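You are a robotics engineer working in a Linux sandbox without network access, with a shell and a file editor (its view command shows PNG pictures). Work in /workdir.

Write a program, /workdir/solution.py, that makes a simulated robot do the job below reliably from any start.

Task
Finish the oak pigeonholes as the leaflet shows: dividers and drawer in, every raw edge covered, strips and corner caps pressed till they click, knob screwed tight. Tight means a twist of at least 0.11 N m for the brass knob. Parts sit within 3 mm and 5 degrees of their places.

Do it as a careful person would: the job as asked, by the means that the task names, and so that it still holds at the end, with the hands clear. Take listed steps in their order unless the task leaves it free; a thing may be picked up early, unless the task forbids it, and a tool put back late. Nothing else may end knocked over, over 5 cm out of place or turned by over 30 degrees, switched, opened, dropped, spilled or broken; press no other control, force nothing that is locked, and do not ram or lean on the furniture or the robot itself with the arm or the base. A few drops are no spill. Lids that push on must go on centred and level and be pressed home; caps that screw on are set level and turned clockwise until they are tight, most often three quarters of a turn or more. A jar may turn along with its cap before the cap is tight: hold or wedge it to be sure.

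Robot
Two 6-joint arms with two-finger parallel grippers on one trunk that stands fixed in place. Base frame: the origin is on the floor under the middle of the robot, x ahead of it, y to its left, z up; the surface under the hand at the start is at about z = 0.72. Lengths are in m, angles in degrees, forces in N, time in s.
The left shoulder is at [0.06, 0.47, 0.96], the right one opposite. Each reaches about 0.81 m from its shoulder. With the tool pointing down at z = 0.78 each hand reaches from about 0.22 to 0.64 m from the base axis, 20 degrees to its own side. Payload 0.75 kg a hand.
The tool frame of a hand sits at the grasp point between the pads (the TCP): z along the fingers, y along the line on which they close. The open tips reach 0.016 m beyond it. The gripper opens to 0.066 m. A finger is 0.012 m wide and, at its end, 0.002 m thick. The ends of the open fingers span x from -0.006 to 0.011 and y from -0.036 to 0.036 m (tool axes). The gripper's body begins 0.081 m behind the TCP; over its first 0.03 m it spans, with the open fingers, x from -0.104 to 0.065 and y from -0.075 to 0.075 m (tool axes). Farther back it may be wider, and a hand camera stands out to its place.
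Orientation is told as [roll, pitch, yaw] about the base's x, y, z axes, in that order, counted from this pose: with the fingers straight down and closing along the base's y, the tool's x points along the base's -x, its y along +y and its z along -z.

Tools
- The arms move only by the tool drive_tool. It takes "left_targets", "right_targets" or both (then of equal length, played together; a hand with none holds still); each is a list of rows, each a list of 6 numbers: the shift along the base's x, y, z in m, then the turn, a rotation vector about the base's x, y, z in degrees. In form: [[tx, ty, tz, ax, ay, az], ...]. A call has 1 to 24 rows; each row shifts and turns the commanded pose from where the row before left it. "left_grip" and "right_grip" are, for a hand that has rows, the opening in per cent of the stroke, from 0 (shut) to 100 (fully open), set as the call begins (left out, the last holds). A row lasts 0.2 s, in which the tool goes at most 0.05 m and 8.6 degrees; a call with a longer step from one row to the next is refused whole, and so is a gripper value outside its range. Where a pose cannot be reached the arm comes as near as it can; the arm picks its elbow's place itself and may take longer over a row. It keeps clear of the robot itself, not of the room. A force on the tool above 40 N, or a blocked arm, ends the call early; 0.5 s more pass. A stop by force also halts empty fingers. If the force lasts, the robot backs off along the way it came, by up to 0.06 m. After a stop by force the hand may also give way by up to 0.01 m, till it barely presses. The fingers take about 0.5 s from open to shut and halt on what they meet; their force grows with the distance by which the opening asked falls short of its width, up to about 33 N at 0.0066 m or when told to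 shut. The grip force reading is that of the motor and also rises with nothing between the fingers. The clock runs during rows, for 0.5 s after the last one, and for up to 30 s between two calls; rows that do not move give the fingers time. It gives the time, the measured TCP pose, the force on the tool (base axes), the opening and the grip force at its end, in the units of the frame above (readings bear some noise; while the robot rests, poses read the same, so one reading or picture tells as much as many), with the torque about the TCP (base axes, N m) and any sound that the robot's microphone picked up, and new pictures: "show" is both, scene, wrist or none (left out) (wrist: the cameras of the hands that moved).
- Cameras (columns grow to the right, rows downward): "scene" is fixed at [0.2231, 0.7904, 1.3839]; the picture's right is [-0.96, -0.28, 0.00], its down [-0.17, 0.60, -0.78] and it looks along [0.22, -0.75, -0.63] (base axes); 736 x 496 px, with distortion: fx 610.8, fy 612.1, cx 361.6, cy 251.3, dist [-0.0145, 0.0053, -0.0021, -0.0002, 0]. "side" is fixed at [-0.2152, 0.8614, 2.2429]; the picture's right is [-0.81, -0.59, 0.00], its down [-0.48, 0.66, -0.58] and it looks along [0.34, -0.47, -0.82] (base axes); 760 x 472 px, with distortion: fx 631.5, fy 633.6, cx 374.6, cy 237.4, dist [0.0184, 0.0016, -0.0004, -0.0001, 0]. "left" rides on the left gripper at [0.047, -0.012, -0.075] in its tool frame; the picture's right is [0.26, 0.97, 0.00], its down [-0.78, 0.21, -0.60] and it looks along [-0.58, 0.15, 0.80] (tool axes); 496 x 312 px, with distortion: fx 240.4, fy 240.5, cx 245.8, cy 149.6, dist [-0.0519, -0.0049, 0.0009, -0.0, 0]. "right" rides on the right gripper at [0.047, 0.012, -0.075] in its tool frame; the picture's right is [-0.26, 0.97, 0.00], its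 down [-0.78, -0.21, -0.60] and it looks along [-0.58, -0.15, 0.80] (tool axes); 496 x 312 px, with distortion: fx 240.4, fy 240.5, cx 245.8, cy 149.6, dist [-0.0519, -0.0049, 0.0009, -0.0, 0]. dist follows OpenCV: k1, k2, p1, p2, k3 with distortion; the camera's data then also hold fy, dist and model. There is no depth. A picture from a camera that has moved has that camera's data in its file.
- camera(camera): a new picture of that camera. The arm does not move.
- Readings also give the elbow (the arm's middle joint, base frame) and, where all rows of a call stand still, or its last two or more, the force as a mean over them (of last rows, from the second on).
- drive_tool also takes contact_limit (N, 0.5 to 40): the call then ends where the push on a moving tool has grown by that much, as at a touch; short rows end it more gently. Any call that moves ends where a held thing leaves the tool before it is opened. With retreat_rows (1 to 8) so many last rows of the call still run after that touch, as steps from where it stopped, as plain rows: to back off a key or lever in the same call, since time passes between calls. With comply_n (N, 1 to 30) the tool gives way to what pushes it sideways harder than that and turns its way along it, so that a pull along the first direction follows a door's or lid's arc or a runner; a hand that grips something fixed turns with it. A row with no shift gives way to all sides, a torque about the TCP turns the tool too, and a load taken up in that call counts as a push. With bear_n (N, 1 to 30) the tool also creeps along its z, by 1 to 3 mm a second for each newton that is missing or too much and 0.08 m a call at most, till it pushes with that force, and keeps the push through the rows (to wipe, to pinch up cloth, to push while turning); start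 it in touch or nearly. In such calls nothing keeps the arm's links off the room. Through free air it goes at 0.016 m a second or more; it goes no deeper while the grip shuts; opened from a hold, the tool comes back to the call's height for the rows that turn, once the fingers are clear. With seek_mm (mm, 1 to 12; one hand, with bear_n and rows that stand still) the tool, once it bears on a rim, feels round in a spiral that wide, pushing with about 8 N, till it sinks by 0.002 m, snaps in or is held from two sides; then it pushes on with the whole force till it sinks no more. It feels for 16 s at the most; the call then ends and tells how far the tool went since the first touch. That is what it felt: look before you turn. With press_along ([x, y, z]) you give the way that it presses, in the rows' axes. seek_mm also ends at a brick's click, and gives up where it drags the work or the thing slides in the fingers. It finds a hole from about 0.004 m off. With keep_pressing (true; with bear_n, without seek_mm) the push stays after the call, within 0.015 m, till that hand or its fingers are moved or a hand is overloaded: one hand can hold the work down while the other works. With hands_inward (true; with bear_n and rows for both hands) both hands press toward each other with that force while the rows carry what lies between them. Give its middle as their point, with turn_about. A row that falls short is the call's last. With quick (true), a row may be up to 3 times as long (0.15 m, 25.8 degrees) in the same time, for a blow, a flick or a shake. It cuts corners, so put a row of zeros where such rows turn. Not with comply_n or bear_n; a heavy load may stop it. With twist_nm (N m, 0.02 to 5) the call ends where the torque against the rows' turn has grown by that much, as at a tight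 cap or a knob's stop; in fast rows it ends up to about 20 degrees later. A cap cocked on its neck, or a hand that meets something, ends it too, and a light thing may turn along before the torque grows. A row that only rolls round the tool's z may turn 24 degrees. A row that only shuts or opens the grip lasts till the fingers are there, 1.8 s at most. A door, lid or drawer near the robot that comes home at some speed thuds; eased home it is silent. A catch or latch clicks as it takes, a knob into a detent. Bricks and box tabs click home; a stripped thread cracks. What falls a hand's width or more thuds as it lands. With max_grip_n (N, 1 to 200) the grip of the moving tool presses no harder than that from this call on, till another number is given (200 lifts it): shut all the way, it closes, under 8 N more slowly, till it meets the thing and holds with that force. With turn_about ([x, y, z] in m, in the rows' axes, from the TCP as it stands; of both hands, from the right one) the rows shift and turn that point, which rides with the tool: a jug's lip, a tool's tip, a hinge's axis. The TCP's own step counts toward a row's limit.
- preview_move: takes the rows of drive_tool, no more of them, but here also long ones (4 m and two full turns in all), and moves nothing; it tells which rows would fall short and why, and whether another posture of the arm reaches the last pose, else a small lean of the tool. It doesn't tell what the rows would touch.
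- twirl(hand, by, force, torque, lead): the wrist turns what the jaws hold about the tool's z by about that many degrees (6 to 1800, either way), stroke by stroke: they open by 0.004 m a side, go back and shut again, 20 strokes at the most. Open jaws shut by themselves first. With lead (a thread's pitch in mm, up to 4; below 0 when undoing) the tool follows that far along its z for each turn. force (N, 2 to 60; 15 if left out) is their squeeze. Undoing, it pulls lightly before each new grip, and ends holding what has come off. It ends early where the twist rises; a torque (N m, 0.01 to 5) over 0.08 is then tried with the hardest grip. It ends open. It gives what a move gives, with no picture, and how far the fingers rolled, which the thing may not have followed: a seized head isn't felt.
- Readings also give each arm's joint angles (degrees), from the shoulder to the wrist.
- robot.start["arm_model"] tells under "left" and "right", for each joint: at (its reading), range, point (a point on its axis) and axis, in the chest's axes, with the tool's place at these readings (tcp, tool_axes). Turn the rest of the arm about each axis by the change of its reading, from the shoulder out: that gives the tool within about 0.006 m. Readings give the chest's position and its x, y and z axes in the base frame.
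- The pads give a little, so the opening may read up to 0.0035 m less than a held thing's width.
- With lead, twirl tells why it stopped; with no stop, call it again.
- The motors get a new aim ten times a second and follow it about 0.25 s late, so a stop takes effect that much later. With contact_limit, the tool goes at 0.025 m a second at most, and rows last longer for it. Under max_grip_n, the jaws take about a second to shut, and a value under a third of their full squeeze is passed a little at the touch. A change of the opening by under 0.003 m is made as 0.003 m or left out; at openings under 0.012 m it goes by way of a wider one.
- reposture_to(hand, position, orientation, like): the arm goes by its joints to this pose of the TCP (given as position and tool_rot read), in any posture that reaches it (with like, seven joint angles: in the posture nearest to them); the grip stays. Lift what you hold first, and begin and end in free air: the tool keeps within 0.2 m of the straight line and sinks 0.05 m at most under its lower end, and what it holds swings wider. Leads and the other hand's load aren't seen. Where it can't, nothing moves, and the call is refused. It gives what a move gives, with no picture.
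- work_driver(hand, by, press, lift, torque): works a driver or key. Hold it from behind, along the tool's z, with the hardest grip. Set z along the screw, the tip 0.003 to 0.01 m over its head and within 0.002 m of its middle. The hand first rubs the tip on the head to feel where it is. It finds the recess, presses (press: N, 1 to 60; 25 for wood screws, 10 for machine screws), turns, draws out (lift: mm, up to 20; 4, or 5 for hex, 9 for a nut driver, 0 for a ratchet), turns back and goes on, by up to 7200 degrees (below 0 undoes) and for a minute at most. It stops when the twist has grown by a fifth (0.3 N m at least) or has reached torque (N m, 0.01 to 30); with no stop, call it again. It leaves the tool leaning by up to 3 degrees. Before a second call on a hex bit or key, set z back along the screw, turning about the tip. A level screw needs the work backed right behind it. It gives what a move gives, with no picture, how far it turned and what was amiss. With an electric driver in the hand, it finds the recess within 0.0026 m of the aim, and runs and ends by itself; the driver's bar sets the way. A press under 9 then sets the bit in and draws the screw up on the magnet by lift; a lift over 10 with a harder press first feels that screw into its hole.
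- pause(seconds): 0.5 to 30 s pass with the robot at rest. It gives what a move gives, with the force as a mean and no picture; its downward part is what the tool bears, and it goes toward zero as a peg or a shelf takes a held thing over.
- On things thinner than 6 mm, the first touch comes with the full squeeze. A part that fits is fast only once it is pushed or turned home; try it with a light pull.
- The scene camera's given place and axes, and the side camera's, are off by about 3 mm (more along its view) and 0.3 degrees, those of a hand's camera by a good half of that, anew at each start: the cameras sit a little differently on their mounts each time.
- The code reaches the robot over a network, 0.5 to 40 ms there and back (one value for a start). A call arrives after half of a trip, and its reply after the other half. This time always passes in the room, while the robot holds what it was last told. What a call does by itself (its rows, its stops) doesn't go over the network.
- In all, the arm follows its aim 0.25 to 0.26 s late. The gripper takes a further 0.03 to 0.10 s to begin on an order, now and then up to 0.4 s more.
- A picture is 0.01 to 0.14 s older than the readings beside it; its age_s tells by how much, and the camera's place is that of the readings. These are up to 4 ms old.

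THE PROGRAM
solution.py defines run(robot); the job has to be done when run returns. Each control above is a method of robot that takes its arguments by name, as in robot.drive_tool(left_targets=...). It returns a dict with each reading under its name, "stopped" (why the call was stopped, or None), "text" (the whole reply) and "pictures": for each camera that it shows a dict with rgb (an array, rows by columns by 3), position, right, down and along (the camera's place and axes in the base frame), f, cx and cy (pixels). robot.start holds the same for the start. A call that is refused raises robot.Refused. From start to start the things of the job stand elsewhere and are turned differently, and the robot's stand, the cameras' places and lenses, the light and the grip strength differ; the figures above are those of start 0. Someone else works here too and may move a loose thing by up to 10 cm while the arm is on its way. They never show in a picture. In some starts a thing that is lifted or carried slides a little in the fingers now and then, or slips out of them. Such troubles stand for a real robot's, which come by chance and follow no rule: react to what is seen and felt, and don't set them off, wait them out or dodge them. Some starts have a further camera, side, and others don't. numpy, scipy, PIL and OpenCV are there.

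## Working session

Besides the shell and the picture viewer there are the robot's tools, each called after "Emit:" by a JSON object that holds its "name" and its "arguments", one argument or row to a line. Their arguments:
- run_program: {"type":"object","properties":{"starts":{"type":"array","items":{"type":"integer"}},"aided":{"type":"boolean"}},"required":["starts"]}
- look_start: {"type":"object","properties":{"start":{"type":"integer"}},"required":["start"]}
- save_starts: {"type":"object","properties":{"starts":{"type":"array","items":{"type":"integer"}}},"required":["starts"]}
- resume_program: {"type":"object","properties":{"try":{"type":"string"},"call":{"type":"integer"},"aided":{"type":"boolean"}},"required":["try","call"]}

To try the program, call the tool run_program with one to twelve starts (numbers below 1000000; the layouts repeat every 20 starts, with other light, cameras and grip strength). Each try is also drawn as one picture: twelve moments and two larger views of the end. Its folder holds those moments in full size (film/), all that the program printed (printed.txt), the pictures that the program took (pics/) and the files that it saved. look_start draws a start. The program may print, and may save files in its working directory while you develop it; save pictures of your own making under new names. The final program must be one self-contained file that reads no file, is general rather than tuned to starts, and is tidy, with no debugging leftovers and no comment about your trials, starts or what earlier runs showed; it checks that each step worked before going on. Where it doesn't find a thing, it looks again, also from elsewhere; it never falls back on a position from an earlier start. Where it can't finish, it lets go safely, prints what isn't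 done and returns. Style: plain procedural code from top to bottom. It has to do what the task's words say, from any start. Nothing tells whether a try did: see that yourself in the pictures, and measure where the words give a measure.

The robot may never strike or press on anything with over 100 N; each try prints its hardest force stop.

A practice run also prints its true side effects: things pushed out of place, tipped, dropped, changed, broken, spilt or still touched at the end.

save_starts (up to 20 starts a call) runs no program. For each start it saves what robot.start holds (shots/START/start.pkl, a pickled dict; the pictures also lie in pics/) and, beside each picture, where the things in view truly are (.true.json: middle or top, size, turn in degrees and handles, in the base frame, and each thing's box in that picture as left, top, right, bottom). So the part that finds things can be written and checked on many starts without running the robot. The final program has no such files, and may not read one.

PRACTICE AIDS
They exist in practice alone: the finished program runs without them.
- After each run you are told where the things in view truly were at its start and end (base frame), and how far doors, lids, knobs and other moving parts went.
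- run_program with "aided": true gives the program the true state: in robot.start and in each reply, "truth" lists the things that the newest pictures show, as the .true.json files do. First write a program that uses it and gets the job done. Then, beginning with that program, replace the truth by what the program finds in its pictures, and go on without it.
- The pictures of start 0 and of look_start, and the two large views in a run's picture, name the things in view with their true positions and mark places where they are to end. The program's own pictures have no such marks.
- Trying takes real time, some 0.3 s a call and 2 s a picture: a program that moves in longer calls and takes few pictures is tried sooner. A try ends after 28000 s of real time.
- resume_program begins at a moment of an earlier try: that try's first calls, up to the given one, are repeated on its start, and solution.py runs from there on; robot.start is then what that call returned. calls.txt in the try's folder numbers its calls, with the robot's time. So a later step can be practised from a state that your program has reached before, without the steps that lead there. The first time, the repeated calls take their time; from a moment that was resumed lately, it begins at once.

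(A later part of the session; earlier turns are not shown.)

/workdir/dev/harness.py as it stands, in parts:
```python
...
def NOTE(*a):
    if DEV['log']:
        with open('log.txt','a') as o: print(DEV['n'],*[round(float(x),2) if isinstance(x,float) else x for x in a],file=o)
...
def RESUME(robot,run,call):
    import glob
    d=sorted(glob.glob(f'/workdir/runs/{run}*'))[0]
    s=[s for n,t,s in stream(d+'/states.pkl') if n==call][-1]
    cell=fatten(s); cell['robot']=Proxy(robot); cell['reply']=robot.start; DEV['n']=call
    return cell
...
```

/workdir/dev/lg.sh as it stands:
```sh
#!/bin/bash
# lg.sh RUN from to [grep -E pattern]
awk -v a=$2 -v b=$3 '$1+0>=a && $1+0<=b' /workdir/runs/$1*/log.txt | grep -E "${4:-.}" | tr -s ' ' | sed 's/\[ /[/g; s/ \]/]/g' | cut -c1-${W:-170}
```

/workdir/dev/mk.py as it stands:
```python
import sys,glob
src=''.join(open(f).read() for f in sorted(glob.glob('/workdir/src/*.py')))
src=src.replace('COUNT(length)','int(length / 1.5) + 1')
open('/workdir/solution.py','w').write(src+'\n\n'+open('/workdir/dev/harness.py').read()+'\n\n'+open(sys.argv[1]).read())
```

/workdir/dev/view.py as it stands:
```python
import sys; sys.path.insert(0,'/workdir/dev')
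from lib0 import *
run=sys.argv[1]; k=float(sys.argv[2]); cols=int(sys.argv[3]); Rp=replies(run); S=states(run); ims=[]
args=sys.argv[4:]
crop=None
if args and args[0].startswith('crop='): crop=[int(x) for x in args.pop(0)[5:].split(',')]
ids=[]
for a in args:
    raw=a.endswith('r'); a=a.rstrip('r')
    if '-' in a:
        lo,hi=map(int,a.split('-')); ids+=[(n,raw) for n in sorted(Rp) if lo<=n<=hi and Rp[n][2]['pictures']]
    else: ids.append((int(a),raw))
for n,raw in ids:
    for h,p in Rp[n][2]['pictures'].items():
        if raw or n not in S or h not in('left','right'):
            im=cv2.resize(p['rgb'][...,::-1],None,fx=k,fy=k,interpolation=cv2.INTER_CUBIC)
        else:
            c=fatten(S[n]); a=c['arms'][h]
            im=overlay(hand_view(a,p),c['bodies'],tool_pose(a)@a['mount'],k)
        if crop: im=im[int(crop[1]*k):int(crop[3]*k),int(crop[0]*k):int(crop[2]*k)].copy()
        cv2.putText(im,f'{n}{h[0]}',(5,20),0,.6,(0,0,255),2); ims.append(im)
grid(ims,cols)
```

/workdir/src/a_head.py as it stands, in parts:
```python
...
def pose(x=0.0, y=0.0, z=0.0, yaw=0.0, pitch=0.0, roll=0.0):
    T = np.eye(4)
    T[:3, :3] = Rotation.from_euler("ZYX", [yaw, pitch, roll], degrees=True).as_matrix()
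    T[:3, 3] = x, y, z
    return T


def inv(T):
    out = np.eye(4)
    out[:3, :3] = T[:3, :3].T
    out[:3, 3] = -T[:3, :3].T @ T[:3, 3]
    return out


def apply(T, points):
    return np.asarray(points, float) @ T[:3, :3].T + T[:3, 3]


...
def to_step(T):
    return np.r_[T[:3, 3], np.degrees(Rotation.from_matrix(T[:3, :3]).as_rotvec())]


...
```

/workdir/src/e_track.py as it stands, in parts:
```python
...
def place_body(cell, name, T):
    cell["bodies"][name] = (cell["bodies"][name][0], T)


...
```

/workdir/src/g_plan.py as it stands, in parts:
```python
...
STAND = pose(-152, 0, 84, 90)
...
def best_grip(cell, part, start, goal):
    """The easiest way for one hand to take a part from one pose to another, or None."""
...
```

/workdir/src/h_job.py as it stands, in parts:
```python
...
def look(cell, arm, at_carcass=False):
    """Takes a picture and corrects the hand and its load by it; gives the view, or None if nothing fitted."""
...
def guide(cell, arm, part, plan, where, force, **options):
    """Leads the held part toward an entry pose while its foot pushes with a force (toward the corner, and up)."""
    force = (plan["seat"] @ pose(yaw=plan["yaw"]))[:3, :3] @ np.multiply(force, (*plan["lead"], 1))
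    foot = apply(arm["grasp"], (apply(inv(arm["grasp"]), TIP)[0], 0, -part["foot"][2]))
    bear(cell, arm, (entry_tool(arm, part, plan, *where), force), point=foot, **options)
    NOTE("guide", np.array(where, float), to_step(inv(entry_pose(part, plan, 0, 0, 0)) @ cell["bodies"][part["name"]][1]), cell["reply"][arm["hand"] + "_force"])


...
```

View /workdir/runs/029_start35/film.png

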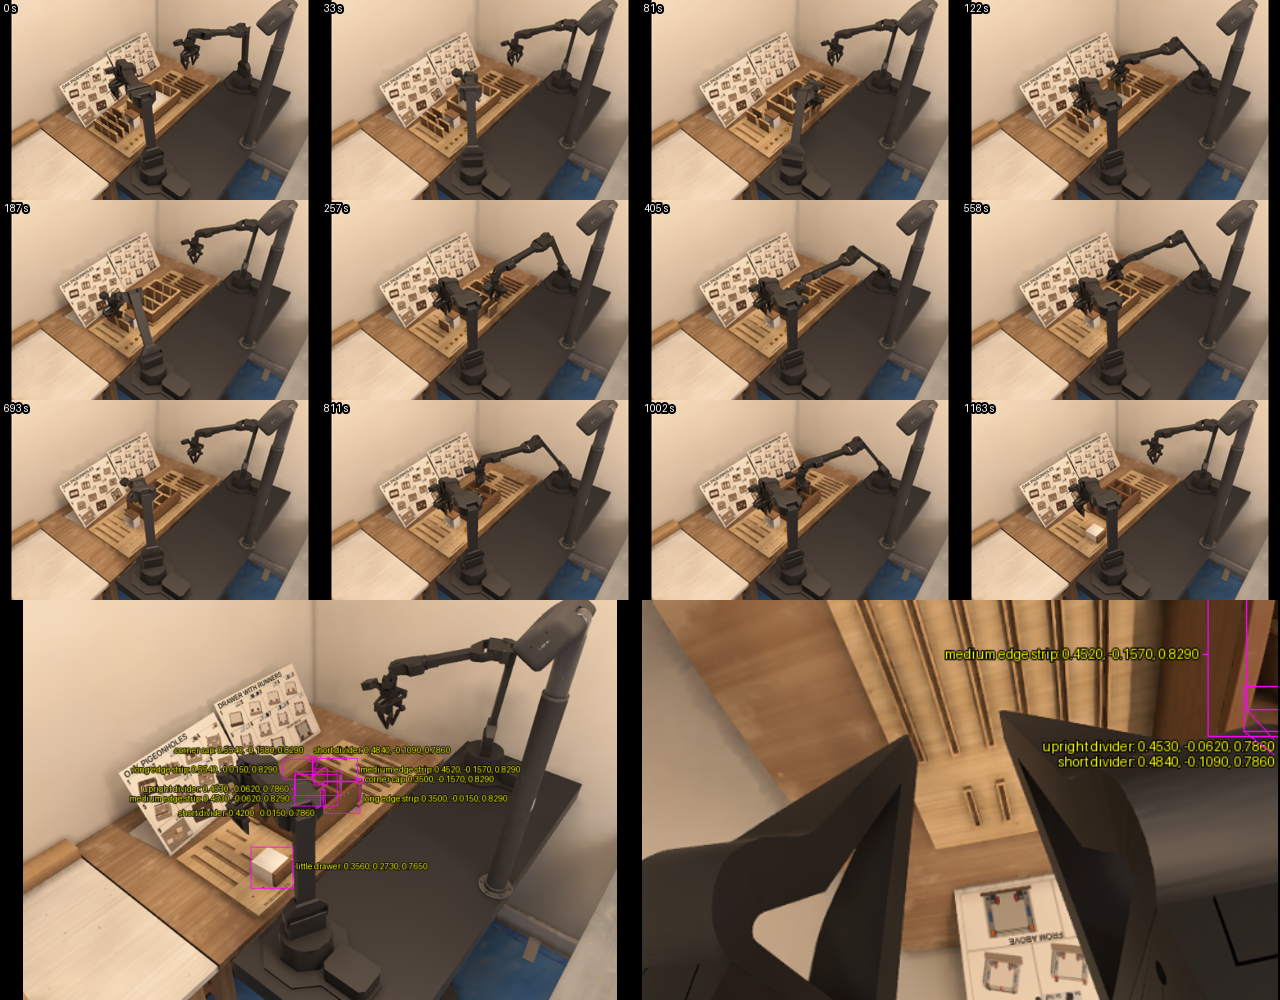

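```bash
cd /workdir; for d in runs/0*; do [ -f $d/log.txt ] || continue; awk -v d=$(basename $d) '/PLAN/{p=$0; np++} /left the tool/{print d, "DROP", $1, substr($0,index($0,"[")), "|", p} /SLID/{print d, "SLID", $0, "|", p} END{}' $d/log.txt; done | tr -s ' ' | sed 's/\[ /[/g; s/ \]/]/g; s/the held thing left the tool; the commanded pose is now the measured one//' | cut -c1-230; for d in runs/021* runs/029*; do echo $(basename $d) $(grep -c ' grip ' $d/log.txt); done | tr '\n' ';'
```

```text
017_start6 SLID 105 held [0.06 -0.11 0.4 -0.66 -0.59 0.94] 52 122 | far [1.41 0.08 5.67 0.22 -0.44 0.07] 94 118 SLID | 93 PLAN middle divider ('left', 36, 0, 20, 0, 180, [471, 562]) True
017_start6 SLID 118 held [-0.48 -0.15 0.04 0.75 2.11 -0.42] 52 117 | far [0.39 0.04 -0.39 0.28 6.86 -0.47] 82 114 SLID | 93 PLAN middle divider ('left', 36, 0, 20, 0, 180, [471, 562]) True
017_start6 SLID 137 held [0.1 0.04 0.05 -1.1 0.39 0.75] 42 121 | far [0.6 -0.02 -0.75 -0.25 11.11 0.29] 76 93 SLID | 93 PLAN middle divider ('left', 36, 0, 20, 0, 180, [471, 562]) True
017_start6 SLID 230 held [0.34 -0.03 0.39 0.63 1.26 0.57] 65 120 | far [-0.19 0.02 -0.19 0.17 5.47 0.02] 95 124 SLID | 209 PLAN left divider ('left', 36, 0, 15, 0, 180, [389, 557]) True
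018_start10 SLID 318 held [1.06 -0.08 0.29 -0.17 -0.57 0.1] 13 29 | far [-0.42 0.03 4.69 0.01 -1.06 0.03] 21 29 SLID | 307 PLAN near right cap ('left', 8, 0, 0, 0, 270, [313, 460]) False
018_start10 SLID 325 held [0.67 -0.03 0.31 0.11 -0.03 -0.11] 10 32 | far [-1.11 0.05 3.67 0.08 -2.06 -0.07] 21 32 SLID | 307 PLAN near right cap ('left', 8, 0, 0, 0, 270, [313, 460]) False
018_start10 SLID 365 held [0.23 0.18 0.13 0.14 0.07 0.06] 22 31 | far [-1.88 0.36 3.72 0.12 -2.09 0.37] 29 31 SLID | 352 PLAN far left cap ('left', 8, 0, 20, 0, 0, [274, 551]) True
018_start10 SLID 395 held [0.15 0.01 0.19 0.04 0.02 -0.06] 14 31 | far [-1.9 0.02 3.73 -0.02 -1.78 0.13] 23 31 SLID | 378 PLAN near left cap ('left', 8, 0, 5, 0, 270, [343, 446]) True
018_start11 SLID 71 held [0.58 0. 0.58 1.44 -0.28 -0.21] 71 229 | far [1.31 -0.04 5.53 0.04 -0.43 0.06] 162 249 SLID | 60 PLAN right upright ('right', 36, 180, 10, 0, 180, [486, 558]) True
018_start11 SLID 193 held [-0.07 -0.13 0.56 0.08 1.47 0.96] 92 127 | far [0.68 0.23 2.76 0.18 2.79 0.24] 103 126 SLID | 178 PLAN left divider ('left', 29, 180, 20, -10, 0, [515, 547]) True
018_start11 SLID 339 held [-0.45 0.02 0.05 -0.28 0.01 0.21] 14 30 | far [-1.94 -0. 2.94 -0.04 1.38 -0.03] 20 28 SLID | 326 PLAN near left cap ('left', 8, 0, 0, 0, 270, [364, 466]) True
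018_start12 SLID 247 held [0.44 0.01 0.22 0.14 -0.14 -0.11] 10 31 | far [-1.11 0. 2.82 0. -0.24 0.03] 16 31 SLID | 229 PLAN far right cap ('left', 8, 0, 0, 0, 270, [309, 471]) False
018_start13 SLID 72 held [-0.28 -0.04 0.77 0.73 -3.25 -0.71] 111 261 | far [1.6 -0.1 4.7 -0.17 0.18 0.06] 175 262 SLID | 60 PLAN right upright ('right', 36, 180, 10, 0, 180, [488, 559]) True
018_start13 SLID 287 held [0.44 -0. 0.32 -0.01 -0.13 -0.] 13 31 | far [-1.38 0.03 3.43 0.01 -0.97 0.07] 19 33 SLID | 269 PLAN near right cap ('left', 8, 0, 0, 0, 270, [319, 464]) False
019_start14 SLID 200 held [-0.43 -0.49 -0.32 0.68 -0.26 0.18] 36 41 | far [-0.12 -0.63 -0.24 -0.21 -3.17 -0.93] 59 62 SLID | 128 PLAN far strip ('right', 6.4, 0, 40, -32, 0, [299, 566]) True
019_start15 SLID 195 held [-0.01 -0.06 -0.03 0.1 -0.13 0.34] 43 44 | far [-0.02 0.01 -0.28 0.04 -1.09 0.09] 51 51 SLID | 176 PLAN right upright strip ('right', 6.4, 0, 10, 0, 0, [321, 552]) True
019_start15 SLID 213 held [0.09 -0.21 0.06 0.41 -0.53 -0.14] 20 39 | far [0.62 -0.26 0.07 0.03 -3.78 -0.53] 29 47 SLID | 200 PLAN middle divider strip ('right', 6.4, 0, 10, 0, 0, [491, 563]) True
019_start15 SLID 220 held [0.01 0.04 0.07 0.27 -0.16 -0.14] 30 32 | far [0.12 -0.21 1.25 0.14 -1.29 -0.4] 45 48 SLID | 200 PLAN middle divider strip ('right', 6.4, 0, 10, 0, 0, [491, 563]) True
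019_start15 DROP 358 ['stopped in row 22 (right hand): '] | 259 PLAN knob ('left', 9, 315, 15, 0, 0, [338, 545]) True
019_start15 DROP 358 [-7.27 14.53 -0.53 2.09 -0.33 1.08] [-2.4, -3.2, -1.3] [0.06, -0.07, -0.01] stopped in row 22 (right hand):  | 259 PLAN knob ('left', 9, 315, 15, 0, 0, [338, 545]) True
019_start15 DROP 371 ['stopped in row 14 (right hand): '] | 259 PLAN knob ('left', 9, 315, 15, 0, 0, [338, 545]) True
019_start15 DROP 371 [8.06 -12.46 -0.75 -1.59 0.85 51.53] [-1.6, -2.0, 0.2] [-0.01, -0.05, -0.01] stopped in row 14 (right hand):  | 259 PLAN knob ('left', 9, 315, 15, 0, 0, [338, 545]) True
019_start16 SLID 153 held [0.47 -0.07 0.34 0.14 -0.84 -0.16] 47 56 | far [0.38 -0.05 0.43 -0.55 -2.53 -0.71] 59 63 SLID | 140 PLAN far strip ('right', 6.4, 0, 40, -32, 0, [305, 571]) True
019_start16 SLID 173 held [-0.06 -0.06 -0.04 0.98 -0.63 0.56] 39 53 | far [0.46 -0.44 0.63 -0.11 -4.38 -0.71] 67 69 SLID | 140 PLAN far strip ('right', 6.4, 0, 40, -32, 0, [305, 571]) True
019_start17 SLID 179 held [0.02 -0. -0.02 0.45 1.01 0.41] 13 52 | far [-0.1 -0.99 -0.4 -0.06 1.17 -0.93] 58 64 SLID | 157 PLAN left upright strip ('right', 6.4, 0, 35, -11, 0, [245, 566]) True
019_start17 SLID 202 held [0.13 -0.09 0.11 -1.02 1.78 -0.67] 40 64 | far [0.47 -0.39 0.61 -0.1 3.14 -0.42] 51 64 SLID | 157 PLAN left upright strip ('right', 6.4, 0, 35, -11, 0, [245, 566]) True
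019_start18 SLID 165 held [0.01 0. 0. 0.33 -0.18 0.17] 38 56 | far [0.7 -0.52 0.81 -0.86 -4.67 -1.67] 58 63 SLID | 141 PLAN far strip ('right', 6.4, 0, 40, -48, 0, [294, 563]) True
019_start19 SLID 307 held [-0.1 -0.63 -0.08 0.19 0.3 -0.53] 31 51 | far [0.27 -0.7 -0.48 0.12 3.36 -0.01] 38 52 SLID | 296 PLAN middle divider strip ('right', 6.4, 180, 10, 0, 180, [556, 557]) True
019_start19 SLID 331 held [0.23 0.21 -0.27 -0.73 -0.46 0.11] 36 55 | far [0.41 0.28 -1.25 -0.39 0.37 0.27] 44 55 SLID | 296 PLAN middle divider strip ('right', 6.4, 180, 10, 0, 180, [556, 557]) True
020_start20 SLID 163 held [-0.57 -0.69 -0.43 1.04 -0.38 0.51] 36 42 | far [-0.75 -0.5 -0.92 -0.05 -3.45 -0.4] 52 55 SLID | 76 PLAN far strip ('right', 6.4, 0, 40, -64, 0, [291, 566])
020_start20 SLID 216 held [-0.46 -0.56 -0.35 0.94 -0.48 0.52] 37 42 | far [-0.69 -0.39 -0.88 -0.33 -4.45 -0.66] 51 55 SLID | 76 PLAN far strip ('right', 6.4, 0, 40, -64, 0, [291, 566])
020_start20 SLID 228 held [-0.13 -0.19 -0.11 0.99 -0.53 0.69] 40 41 | far [0.23 -0.43 0.33 0.15 -2.92 0.06] 56 57 SLID | 76 PLAN far strip ('right', 6.4, 0, 40, -64, 0, [291, 566])
020_start21 SLID 167 held [-0.35 -0.64 -0.38 0.86 -0.43 0.58] 26 27 | far [-0.74 -0.4 -1.24 -0.02 -4.13 -0.69] 33 39 SLID | 74 PLAN far strip ('right', 6.4, 0, 30, -105, 0, [278, 560])
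020_start21 SLID 184 held [-0.61 -0.09 -0.06 1.57 -0.43 1.37] 48 53 | far [-1.34 -0.09 0.13 0.63 -2.9 0.85] 60 64 SLID | 74 PLAN far strip ('right', 6.4, 0, 30, -105, 0, [278, 560])
020_start21 SLID 196 held [0.18 -0.04 0.01 0.62 -0.6 0.64] 50 57 | far [-0.31 -0.07 0.23 0.14 -2.5 0.16] 60 64 SLID | 74 PLAN far strip ('right', 6.4, 0, 30, -105, 0, [278, 560])
020_start22 SLID 89 held [0.32 0.09 0.24 -0.1 -0.7 -0.12] 44 63 | far [0.8 -0.3 0.89 -0.52 -2.33 -0.94] 62 65 SLID | 74 PLAN far strip ('right', 6.4, 0, 40, -64, 0, [292, 565])
020_start22 SLID 151 held [-0.37 -0.48 -0.28 2.47 -1.1 1.24] 39 41 | far [-0.87 -0.11 -1.27 0.29 -6.21 0.18] 49 49 SLID | 74 PLAN far strip ('right', 6.4, 0, 40, -64, 0, [292, 565])
020_start25 SLID 161 held [-0.59 -0.36 -0.26 0.56 0.15 0.89] 44 49 | far [-0.8 -0.09 -1.29 0.21 -1.28 0.54] 53 53 SLID | 75 PLAN far strip ('right', 6.4, 0, 25, -105, 0, [283, 558])
021_start26 SLID 479 held [0.29 -0.49 -0.24 -0.45 -0.08 0.28] 57 64 | far [0.61 -0.05 -2.37 -0.03 -0.94 0.06] 68 68 SLID | 458 PLAN right upright strip ('right', 6.4, 0, 0, 0, 0, [296, 534]) True
021_start26 SLID 581 held [-0.35 -0.12 -0.2 0. -0.05 0.4] 18 33 | far [-0.13 -0.54 -1.5 -0.07 -0.07 -0.81] 26 41 SLID | 570 PLAN middle divider strip ('right', 6.4, 0, 10, 0, 0, [479, 554]) True
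021_start26 SLID 612 held [0.01 -0.61 -0.21 -0.14 -0.01 0.08] 29 47 | far [-1.09 -0.23 -2.17 0.05 0.57 0.19] 36 42 SLID | 599 PLAN right divider strip ('right', 6.4, 0, 5, 0, 0, [489, 549]) True
021_start27 SLID 95 held [-0.6 -0.21 0.7 -0.54 -0.7 0.97] 69 135 | far [1.19 0.16 5.34 0.1 0.52 -0.03] 105 132 SLID | 84 PLAN middle divider ('left', 36, 0, 20, 0, 180, [471, 561]) True
021_start27 SLID 206 held [0.44 -0. 0.18 0.22 -0.05 -0.16] 10 10 | far [-0.34 -0. 1.44 0.17 0.37 -0.29] 20 20 SLID | 188 PLAN far right cap ('left', 7.7, 0, 0, 0, 270, [297, 459]) False
021_start27 DROP 386 ['stopped in row 5 (left hand): '] | 375 PLAN left wall strip ('left', 6.4, 0, 0, 0, 0, [554, 484]) True
021_start27 DROP <run_path>.Trouble: <run_path>.Trouble: the left hand was stopped: stopped in row 5 (left hand):  | 375 PLAN left wall strip ('left', 6.4, 0, 0, 0, 0, [554, 484]) True
021_start31 SLID 209 held [0.81 0.02 0.29 0.03 -0.1 -0.02] 11 11 | far [-0.11 0.02 1.94 0.03 -0.12 -0.07] 20 21 SLID | 191 PLAN far right cap ('left', 7.7, 0, 0, 0, 270, [303, 466]) False
021_start31 DROP 443 ['stopped in row 5 (right hand): '] | 432 PLAN left upright strip ('right', 6.4, 0, 30, 0, 0, [215, 551]) True
021_start31 DROP <run_path>.Trouble: <run_path>.Trouble: the right hand was stopped: stopped in row 5 (right hand):  | 432 PLAN left upright strip ('right', 6.4, 0, 30, 0, 0, [215, 551]) True
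021_start33 SLID 206 held [0.16 -0.05 0.08 0.04 -0.04 -0.08] 12 12 | far [-0.36 0.03 0.93 0.1 -0.1 -0.19] 18 18 SLID | 189 PLAN far right cap ('left', 7.7, 0, 0, 0, 270, [304, 464]) False
021_start33 SLID 227 held [-0.74 -0.14 -0.3 0.09 -0.2 -0.19] 13 20 | far [-0.53 -0.07 -1.1 0.11 -1.44 -0.32] 20 20 SLID | 208 PLAN far right cap ('right', 7.7, 180, 35, 0, 180, [559, 492]) True
021_start33 SLID 414 held [0.13 -0.14 0.13 -0.25 0.08 0.56] 30 46 | far [0.01 -0.09 0.75 -0.1 -0.11 0.61] 59 64 SLID | 402 PLAN left wall strip ('left', 6.4, 0, 0, 0, 0, [558, 489]) True
021_start33 SLID 442 held [-0.17 -0.41 -0.2 0.32 -0.08 0.01] 29 49 | far [-1.25 0.01 -0.97 -0.11 0.32 0.46] 43 51 SLID | 430 PLAN left upright strip ('right', 6.4, 0, 30, 0, 0, [216, 552]) True
021_start33 SLID 488 held [-0.19 -0.14 -0.07 -0.19 0.01 0.31] 27 32 | far [-0.21 0.11 -0.34 0.06 -0.89 0.25] 40 62 SLID | 458 PLAN right upright strip ('right', 6.4, 0, 0, 0, 0, [296, 533]) True
021_start33 SLID 647 held [0.1 -0.64 -0.03 0.29 -0.02 -0.21] 23 45 | far [-1.16 -0.38 -1.7 0.33 -0.27 -0.37] 30 45 SLID | 637 PLAN right divider strip ('right', 6.4, 0, 5, 0, 0, [488, 547]) True
021_start33 SLID 649 held [-0.03 0.06 0.11 0.56 -0.02 0.36] 25 41 | far [0.88 -0.32 2.01 0.18 -0.74 0.25] 37 45 SLID | 637 PLAN right divider strip ('right', 6.4, 0, 5, 0, 0, [488, 547]) True
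021_start33 SLID 721 held [-0.02 -0.02 0.06 0.14 -0.17 -0.02] 22 33 | far [0.33 -0.1 -1.94 0.28 0.7 -0.09] 31 34 SLID | 710 PLAN knob ('left', 9, 315, 15, 0, 0, [339, 547]) True
022_start31 DROP 443 ['stopped in row 5 (right hand): '] | 432 PLAN ('right', 10.5, 0, 25, 0, 0, [228, 559])
022_start31 DROP 443 443 TROUBLE the right hand was stopped: stopped in row 5 (right hand):  | 432 PLAN ('right', 10.5, 0, 25, 0, 0, [228, 559])
025_start31 SLID 474 held [-0.06 -0.5 -0.22 -0.17 -0.01 0.66] 37 43 | far [-0.76 0.07 -2.57 0.09 -0.68 0.46] 45 45 SLID | 432 PLAN ('right', 6.4, 0, 10, 0, 0, [319, 549])
025_start31 SLID 598 held [-0.02 -0.19 -0.09 -0.12 -0.01 0.48] 4 38 | far [-0.93 0.09 -3.41 -0.44 1.71 -2.26] 36 53 SLID | 432 PLAN ('right', 6.4, 0, 10, 0, 0, [319, 549])
025_start31 SLID 606 held [0.11 0.06 0.3 0.88 -0.07 0.13] 43 49 | far [0.44 -0.47 2.71 -0.26 -0.13 0.35] 60 61 SLID | 432 PLAN ('right', 6.4, 0, 10, 0, 0, [319, 549])
025_start31 SLID 620 held [-0.01 -0.04 -0.02 0.76 -0.05 1.96] 35 39 | far [0.14 -0.26 0.91 0.27 -0.95 1.8] 50 51 SLID | 432 PLAN ('right', 6.4, 0, 10, 0, 0, [319, 549])
025_start31 SLID 626 held [-0.05 0.06 -0.14 -0.06 0. 0.44] 20 51 | far [-0.92 0.42 -3.41 0.07 0.31 0.04] 36 53 SLID | 432 PLAN ('right', 6.4, 0, 10, 0, 0, [319, 549])
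025_start31 SLID 646 held [0.05 0.37 0.17 0.66 0.01 -0.6] 37 39 | far [0.32 0.03 1.84 -0.03 0.17 -0.46] 52 54 SLID | 432 PLAN ('right', 6.4, 0, 10, 0, 0, [319, 549])
025_start31 SLID 652 held [0.05 0.21 0.19 0.49 -0.02 -0.44] 12 47 | far [0.91 -0.25 3.46 -0.11 0.6 0.04] 34 51 SLID | 432 PLAN ('right', 6.4, 0, 10, 0, 0, [319, 549])
025_start31 SLID 657 held [-0.24 -0.4 -0.7 -1.47 0.08 -0.23] 46 60 | far [-0.57 0.08 -2.95 -0.13 0.55 -0.33] 58 60 SLID | 432 PLAN ('right', 6.4, 0, 10, 0, 0, [319, 549])
026_start29 SLID 122 held [0.04 -0.2 0.17 0.23 -2.38 2.58] 96 251 | far [-0.1 -0.01 0.69 -0.15 -12.49 0.46] 203 279 SLID | 
026_start29 SLID 139 held [-0.13 0.04 0.4 -0.35 -3.09 2.15] 124 288 | far [-0.73 -0.14 -0.45 0.36 -13.7 0.31] 210 280 SLID | 
029_start35 SLID 87 held [-0.23 -0.46 -0.13 0.46 1.24 0.63] 66 252 | far [0.74 -0.13 0.15 0.15 10.51 -0.15] 195 243 SLID | 55 PLAN right upright ('right', 36, 180, 10, 0, 180, [488, 561]) True
029_start35 DROP 665 ['heard: thud', 'stopped in row 7 (left hand): '] | 654 PLAN drawer ('left', 8, 0, 20, 0, 0, [415, 555]) True
029_start36 SLID 57 held [0.01 -0.24 -0.25 -2.62 -0.01 -0.16] 60 227 | far [-2.33 -0.04 18.04 0.27 -0.43 -0.1] 210 242 SLID | 46 PLAN right upright ('left', 36, 0, 0, 0, 180, [464, 556]) False
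029_start36 SLID 88 held [-1.15 0.4 -0.94 -0.27 2.31 -1.19] 112 263 | far [0.23 -0.1 0.54 0.02 7.28 -0.02] 185 243 SLID | 63 PLAN right upright ('right', 36, 180, 10, 0, 180, [487, 558]) True
029_start36 SLID 203 held [-0.04 0.16 -0.14 -2.57 0.84 1.25] 28 116 | far [3.05 -0.05 10.71 -0.37 -9.26 -0.46] 78 120 SLID | 108 PLAN middle divider ('left', 36, 0, 20, 0, 180, [464, 558]) True
029_start36 SLID 205 held [-0.08 0.02 0.14 0.06 -0.33 -0.02] 67 117 | far [-0.4 0.18 5.24 1.15 -3.99 -0.38] 93 122 SLID | 108 PLAN middle divider ('left', 36, 0, 20, 0, 180, [464, 558]) True
029_start37 SLID 31 held [0.63 -0.24 1.56 0.27 -1.76 0.03] 129 243 | far [0.47 0.08 2.95 0.21 -0.46 -0.36] 160 244 SLID | 10 PLAN left upright ('left', 36, 0, 20, 0, 0, [383, 556]) True
029_start37 SLID 135 held [-0.19 -0.11 1.23 -0.15 -1.07 0.05] 74 139 | far [0.42 0.02 4.02 0.37 0.16 -0.07] 122 139 SLID | 125 PLAN right divider ('left', 36, 0, 5, 0, 180, [541, 542]) False
029_start37 SLID 153 held [0.63 0.07 0.46 0.53 -1.32 -0.27] 72 155 | far [1.02 -0.06 3.63 0.06 0.51 -0.03] 103 147 SLID | 141 PLAN right divider ('right', 36, 180, 5, 0, 180, [501, 560]) True
029_start38 SLID 34 held [0.49 0.12 0.73 0.23 -4.11 -1.09] 118 238 | far [-1.13 0.09 0.31 0.13 -7.14 -0.06] 174 252 SLID | 10 PLAN left upright ('left', 36, 0, 20, 0, 0, [390, 562]) True
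029_start38 SLID 67 held [0.09 -0.35 2.99 0.39 -0.8 0.17] 194 269 | far [0.08 -0.01 4.4 0.34 -0.38 0.09] 223 266 SLID | 56 PLAN right upright ('left', 36, 0, 5, 0, 180, [458, 546]) False
029_start38 DROP 610 ['stopped in row 15 (right hand): '] | 599 PLAN middle divider strip ('right', 6.4, 0, 10, 0, 0, [484, 559]) True
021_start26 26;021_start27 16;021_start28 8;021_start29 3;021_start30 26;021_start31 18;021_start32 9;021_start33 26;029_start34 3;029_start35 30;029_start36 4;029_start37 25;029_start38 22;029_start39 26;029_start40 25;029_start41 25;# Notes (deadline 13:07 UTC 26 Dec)
```

```bash
cd /workdir; python3 dev/view.py 029_start38 1.5 2 606r 612r 614r; cp tmp/m.png tmp/m1.png; ls runs/029_start38/film; cat src/c_wsearch.py
```

```text
00_0s.png
01_34s.png
02_72s.png
03_110s.png
04_156s.png
05_223s.png
06_350s.png
07_480s.png
08_628s.png
09_735s.png
10_860s.png
11_993s.png


# ---------------------------------------------------------------- searching

def top_view(view, camera, centre, half, scale):
    """The picture's changes of colour along x and y on the level plane through the centre."""
    steps = np.arange(-half, half + 1) * scale
    points = apply(inv(camera), np.stack(np.broadcast_arrays(steps[None], steps[:, None], 0.0), -1) + centre)
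    pixels = project(view, points)
    seen = in_frame(view, pixels, 3) & (points[..., 2] > 15) & (sample(view["robot"], pixels) == 0)
    colour = cv2.GaussianBlur(np.log(sample(view["rgb"], pixels) + 12) @ COLOUR_AXES.T, (0, 0), 1.0)
    seen = ndimage.binary_erosion(seen, iterations=2)[..., None]
    return np.gradient(colour, axis=1) * seen, np.gradient(colour, axis=0) * seen


def likely_poses(view, camera, shape, T, radius, count):
    """Level poses within a radius of T at which the outline of the shape's top shows best."""
    points, steps = shape["points"], shape["steps"]
    top = (points[:, 2] > points[:, 2].max() - 0.01) & (np.abs(steps[:, 2]) < 1e-6)
    points, steps = points[top], steps[top]
    size = np.hypot(*points[:, :2].T).max()
    scale = max(0.7, size / 70)
    own, half = int(size / scale) + 2, int((size + radius) / scale) + 2
    along_x, along_y = top_view(view, camera, T[:3, 3] + (0, 0, points[0, 2]), half, scale)
    normals = np.radians(np.arange(12) * 15)
    strengths = [np.linalg.norm(along_x * np.cos(a) + along_y * np.sin(a), axis=2) for a in normals]
    strengths = [np.tanh((one - strengths[i - 6]) / 0.05).astype(np.float32) for i, one in enumerate(strengths)]
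    yaws, scores = np.arange(0, 180, np.clip(np.degrees(2.5 * scale / size), 2, 15)), []
    for yaw in yaws:
        cells = np.round(apply(pose(yaw=yaw), points)[:, :2] / scale).astype(int) + own
        bins = np.round((np.degrees(np.arctan2(steps[:, 1], steps[:, 0])) + yaw + 90) / 15).astype(int) % 12
        score = 0
        for i in np.unique(bins):
            template = np.zeros((2 * own + 1, 2 * own + 1), np.float32)
            template[cells[bins == i, 1], cells[bins == i, 0]] = 1
            score = score + cv2.matchTemplate(strengths[i], template, cv2.TM_CCORR)
        scores.append(score)
    best, which = np.max(scores, 0), np.argmax(scores, 0)
    rows, columns = np.nonzero(best == ndimage.maximum_filter(best, int(8 / scale) | 1))
    order = np.argsort(-best[rows, columns])[:count]
    return [pose(*(T[:2, 3] + (np.array([column, row]) + own - half) * scale), T[2, 3], yaws[which[row, column]] + flip)
            for row, column in zip(rows[order], columns[order]) for flip in (0, 180)]


def find_kit(bodies, picture):
    """The kit's pose in the base frame from a fixed camera's picture, or None."""
    view = read_picture(picture)
    found, most = None, 250
    for kit in likely_poses(view, view["stated"], bodies["carcass"][0], pose(450, 0, TABLE_TOP + 18), 250, 5):
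        for prior in (spread(5, 5, 6, 0.3, 0.3, 1.5), spread(2, 2, 3, 0.2, 0.2, 0.5)):
            camera = inv(kit) @ view["stated"]
            step, _, fitted, shown = match(view, bodies, camera, list(bodies), pose(), prior, "camera")
            kit = kit @ inv(from_step(step))
            NOTE("kit", to_step(kit), fitted, shown)
            if fitted < 0.4 * shown:
                break
        if fitted > max(most, 0.55 * shown):
            found, most = kit, fitted
            if fitted > 0.7 * shown:
                break
    return found


def fit_body(bodies, view, camera, name, T, prior):
    """The pose near T at which a body fits the picture best, and how many of its edge points fit and are in view."""
    step, _, fitted, shown = match(view, {**bodies, name: (bodies[name][0], T)}, camera, [name], T, prior, "bodies")
    return T @ from_step(step), fitted, shown
```

View /workdir/tmp/m1.png

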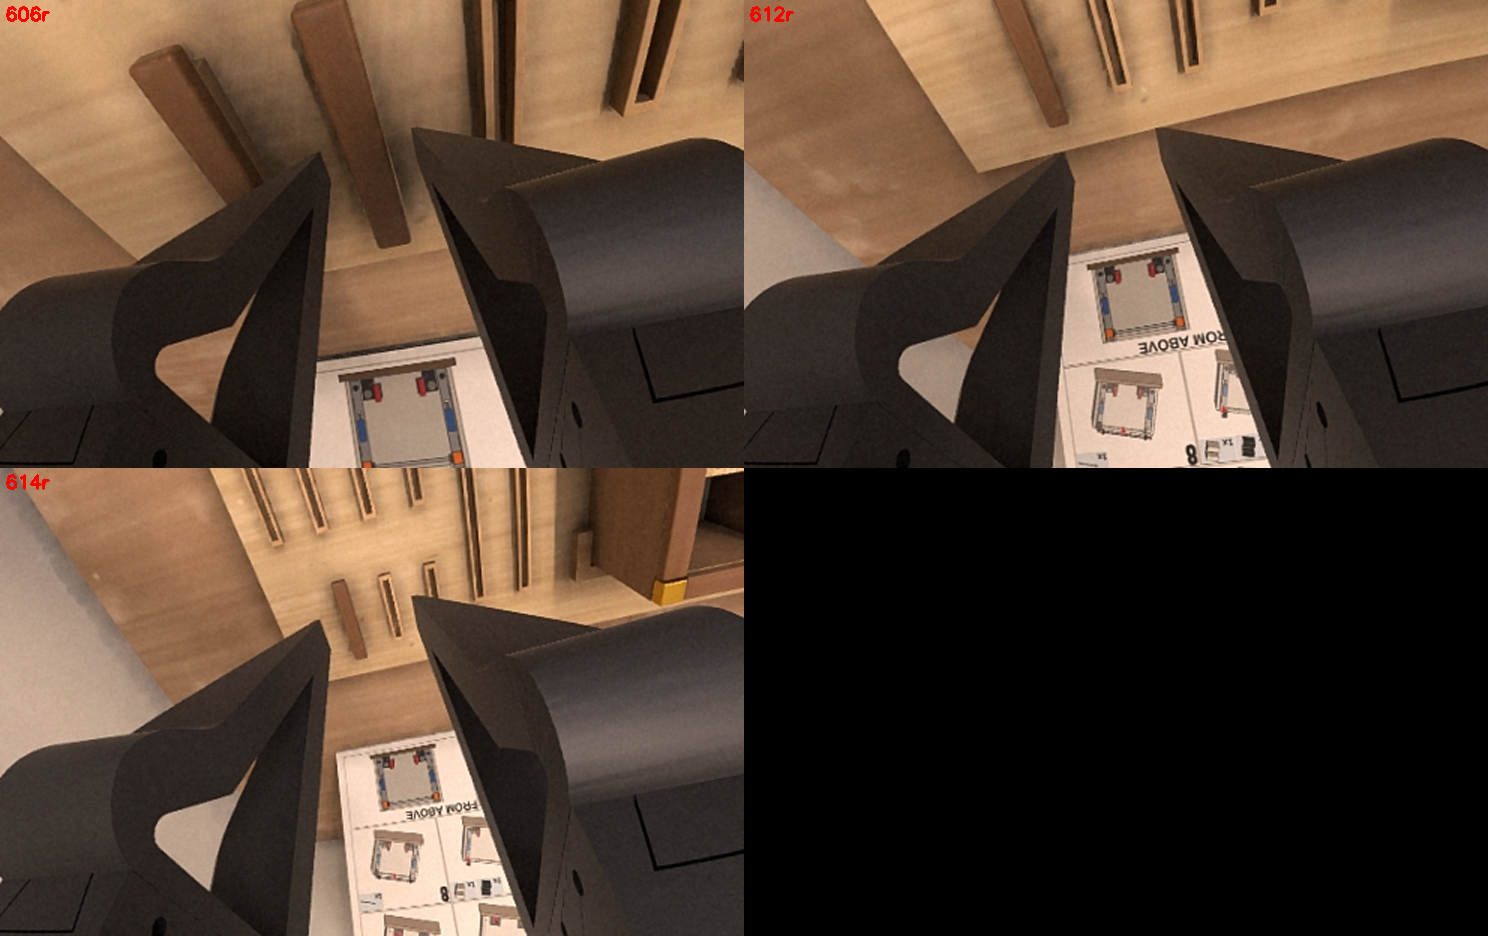

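```bash
cd /workdir; python3 - <<'E'
import cv2,glob,numpy as np
ims=[]
for r in ('021_start27','021_start31','022_start31','029_start38'):
    f=sorted(glob.glob(f'runs/{r}/film/*'))[-1]; im=cv2.imread(f); print(f,im.shape)
    im=cv2.resize(im[130:380,130:560],None,fx=1.9,fy=1.9,interpolation=cv2.INTER_CUBIC); cv2.putText(im,r,(5,20),0,.6,(0,0,255),2); ims.append(im)
cv2.imwrite('tmp/m.png',np.vstack([np.hstack(ims[:2]),np.hstack(ims[2:])]))
E
ls runs/029_start38 runs/021_start27
```

```text
runs/021_start27/film/11_662s.png (400, 640, 3)
runs/021_start31/film/11_760s.png (400, 640, 3)
runs/022_start31/film/11_761s.png (400, 640, 3)
runs/029_start38/film/11_993s.png (400, 640, 3)
runs/021_start27:
calls.txt
film
film.png
log.txt
pics
printed.txt
replies.pkl
solution.py
states.pkl

runs/029_start38:
calls.txt
film
film.png
log.txt
pics
printed.txt
replies.pkl
solution.py
states.pkl
```

View /workdir/tmp/m.png

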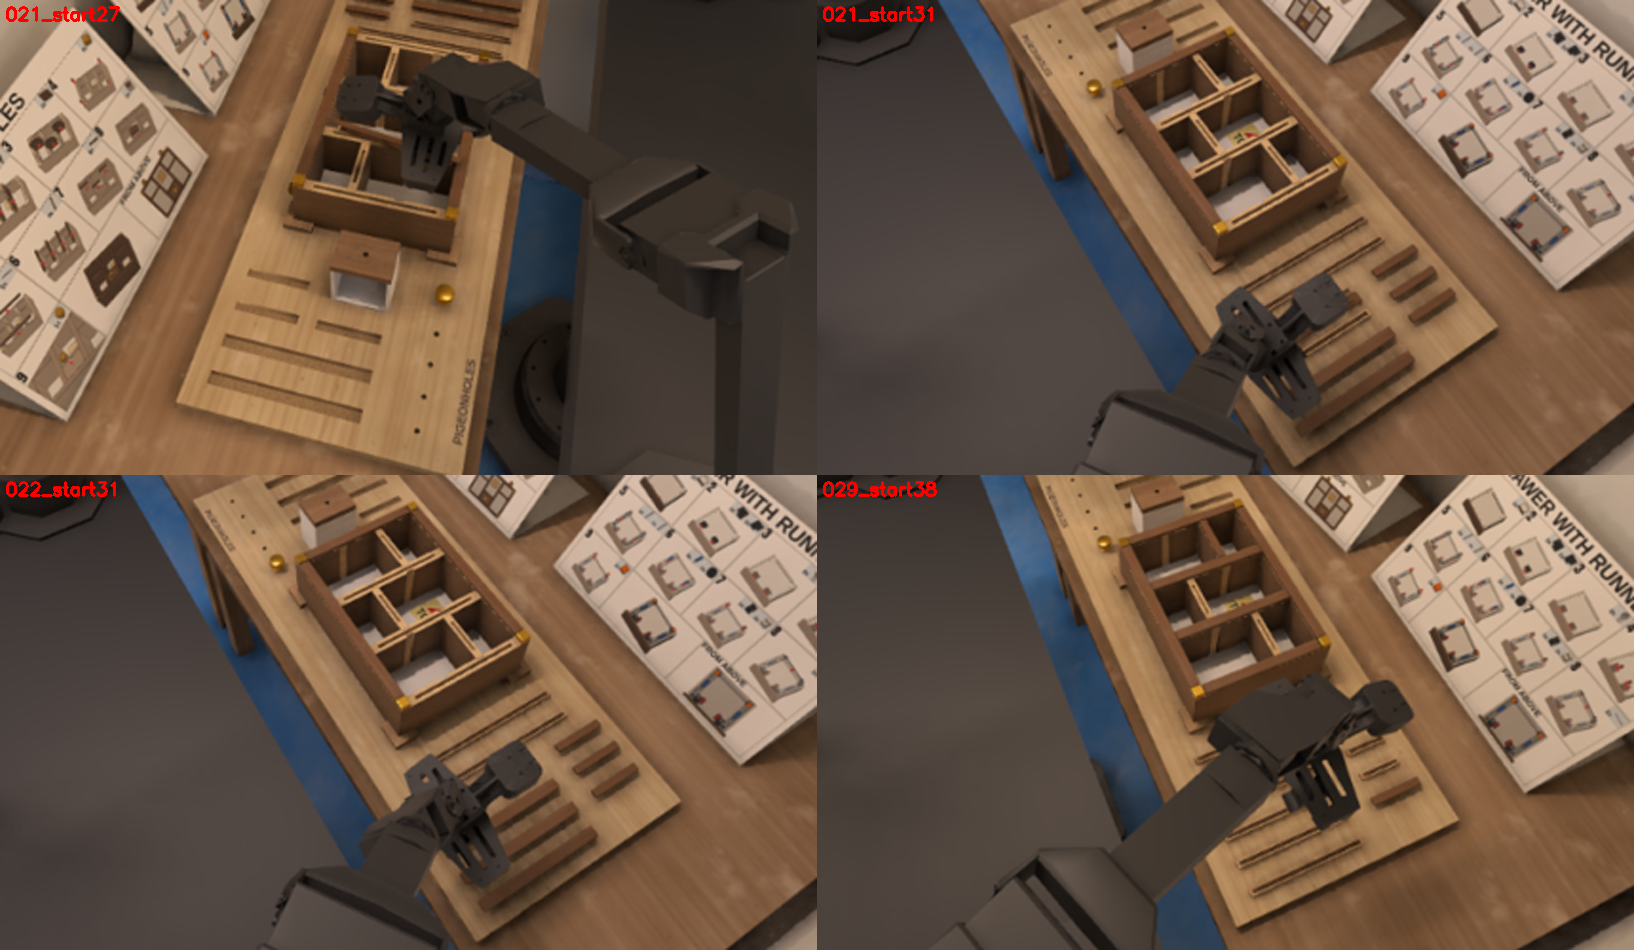

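```bash
cd /workdir; cat > tmp/c1.py <<'E'
import re,glob,numpy as np,collections
out=collections.defaultdict(list)
for d in sorted(glob.glob('runs/029*')):
    name=None
    for l in open(d+'/log.txt'):
        if ' PLAN ' in l: name=l.split('PLAN ')[1].split(' (')[0]
        if ' guide ' in l and name and ('upright' in name or 'divider' in name or 'drawer' in name) and 'strip' not in name:
            g=re.findall(r'\[([^\]]*)\]',l); w=np.array(g[0].split(),float); p=np.array(g[1].split(),float); f=np.array(g[2].split(','),float)
            if len(w)==6 and w[2]<-11 and p[2]-w[2]>3 and f[2]>3: out[name].append((d[-2:],round(-p[2],1)))
for k,v in out.items(): print(k,v)
E
python3 tmp/c1.py; grep -h heard runs/029*/log.txt | grep -v snap | cut -c1-100; grep -h -A12 'PLAN drawer' runs/029_start37/log.txt | head -0; W=150 dev/lg.sh 029_start37 600 700 'PLAN|press|level|entered' | tail -8; W=150 dev/lg.sh 029_start34 130 140
```

```text
left upright [('34', np.float64(16.6)), ('34', np.float64(16.9)), ('34', np.float64(17.0)), ('34', np.float64(16.4)), ('34', np.float64(16.3)), ('34', np.float64(15.4)), ('36', np.float64(16.6)), ('36', np.float64(17.2)), ('36', np.float64(16.0)), ('37', np.float64(16.4)), ('37', np.float64(16.8)), ('37', np.float64(16.3)), ('39', np.float64(16.3)), ('39', np.float64(17.0)), ('39', np.float64(16.2)), ('40', np.float64(16.1)), ('41', np.float64(16.3))]
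right upright [('34', np.float64(16.5)), ('34', np.float64(16.6)), ('34', np.float64(16.9)), ('34', np.float64(16.7)), ('34', np.float64(16.8)), ('34', np.float64(16.6)), ('34', np.float64(15.9)), ('34', np.float64(15.7)), ('34', np.float64(15.4)), ('34', np.float64(15.6)), ('34', np.float64(15.5)), ('34', np.float64(15.2)), ('34', np.float64(15.4)), ('34', np.float64(15.6)), ('34', np.float64(15.2)), ('34', np.float64(15.6)), ('34', np.float64(15.3)), ('34', np.float64(15.2)), ('34', np.float64(14.8)), ('34', np.float64(14.9))]
665 *** drive_tool ['heard: thud', 'stopped in row 7 (left hand): the held thing left the tool; the 
642 pressed right divider strip 20 snap [0.46 -0.6 0.3] 7.73
645 PLAN drawer ('left', 8, 0, 20, 0, 0, [411, 552]) True
665 level drawer 8.35 of 5
667 entered drawer 17.55 of 11
678 press 3 [-0.3 0.65 -0.36 0.11 0.18 -0.] [-0.1, 0.0, 7.1]
679 PLAN knob ('left', 9, 315, 10, 0, 0, [353, 562]) True
695 level knob 2.1 of 2.5
696 entered knob 2.46 of 3
130 guide [0.4 0.9 -20.71 0. 0. 0.53] [-0.7 1.5 -14.92 -0.44 -0.25 0.28] [-0.2, 0.7, 7.8]
130 == CHECK failed clock 199.5 real 340 cpu 11
132 move left [1.46 0.26 -0.32 0.05 0.05 0.1]
134 move right [0.46 -0.25 3.98 0.46 0.11 -0.17]
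```

```bash
cd /workdir; cat > tmp/k5.py <<'E'
def run(robot):
    cell=RESUME(robot,'029_start34',91); arm=cell['arms']['right']; part=cell['parts']['right upright']
    held=arm['held']; cur=cell['bodies']['right upright'][1]
    cell['bodies']['right upright']=(part['shape'],STAND)
    plan=best_grip(cell,part,STAND,part['home']); place_body(cell,'right upright',cur)
    NOTE('plan',plan['dev'],plan['lead'])
    rng=np.random.default_rng(1)
    def ends():
        T=inv(plan['seat']@pose(yaw=plan['yaw']))@cell['bodies']['right upright'][1]@pose(yaw=plan['yaw'])
        e=apply(T,[(-96.4,0,-84),(96.4,0,-84)])-[(-96.4,0,0),(96.4,0,0)]
        return np.r_[e[:,0].mean(),e[:,1],e[:,2],to_step(T)[3]]
    for i in range(44):
        x,y,yaw,roll,dip=rng.uniform(-1,1,5)*(1.5,2,0.9,0.09,0.6)*(i>0)
        guide(cell,arm,part,plan,(x,y,-9,dip,roll,yaw),(0,0,1.5))
        look(cell,arm,True); a=ends()
        guide(cell,arm,part,plan,(x,y,-20,dip,roll,yaw),(0,0,0),stride=5)
        f=cell['reply']['right_force']
        look(cell,arm,True); b=ends()
        NOTE('TRIAL',np.array([x,y,yaw,roll*20,dip*2]),a,b,f)
E
python3 dev/mk.py tmp/k5.py
```

```text
(no output)
```

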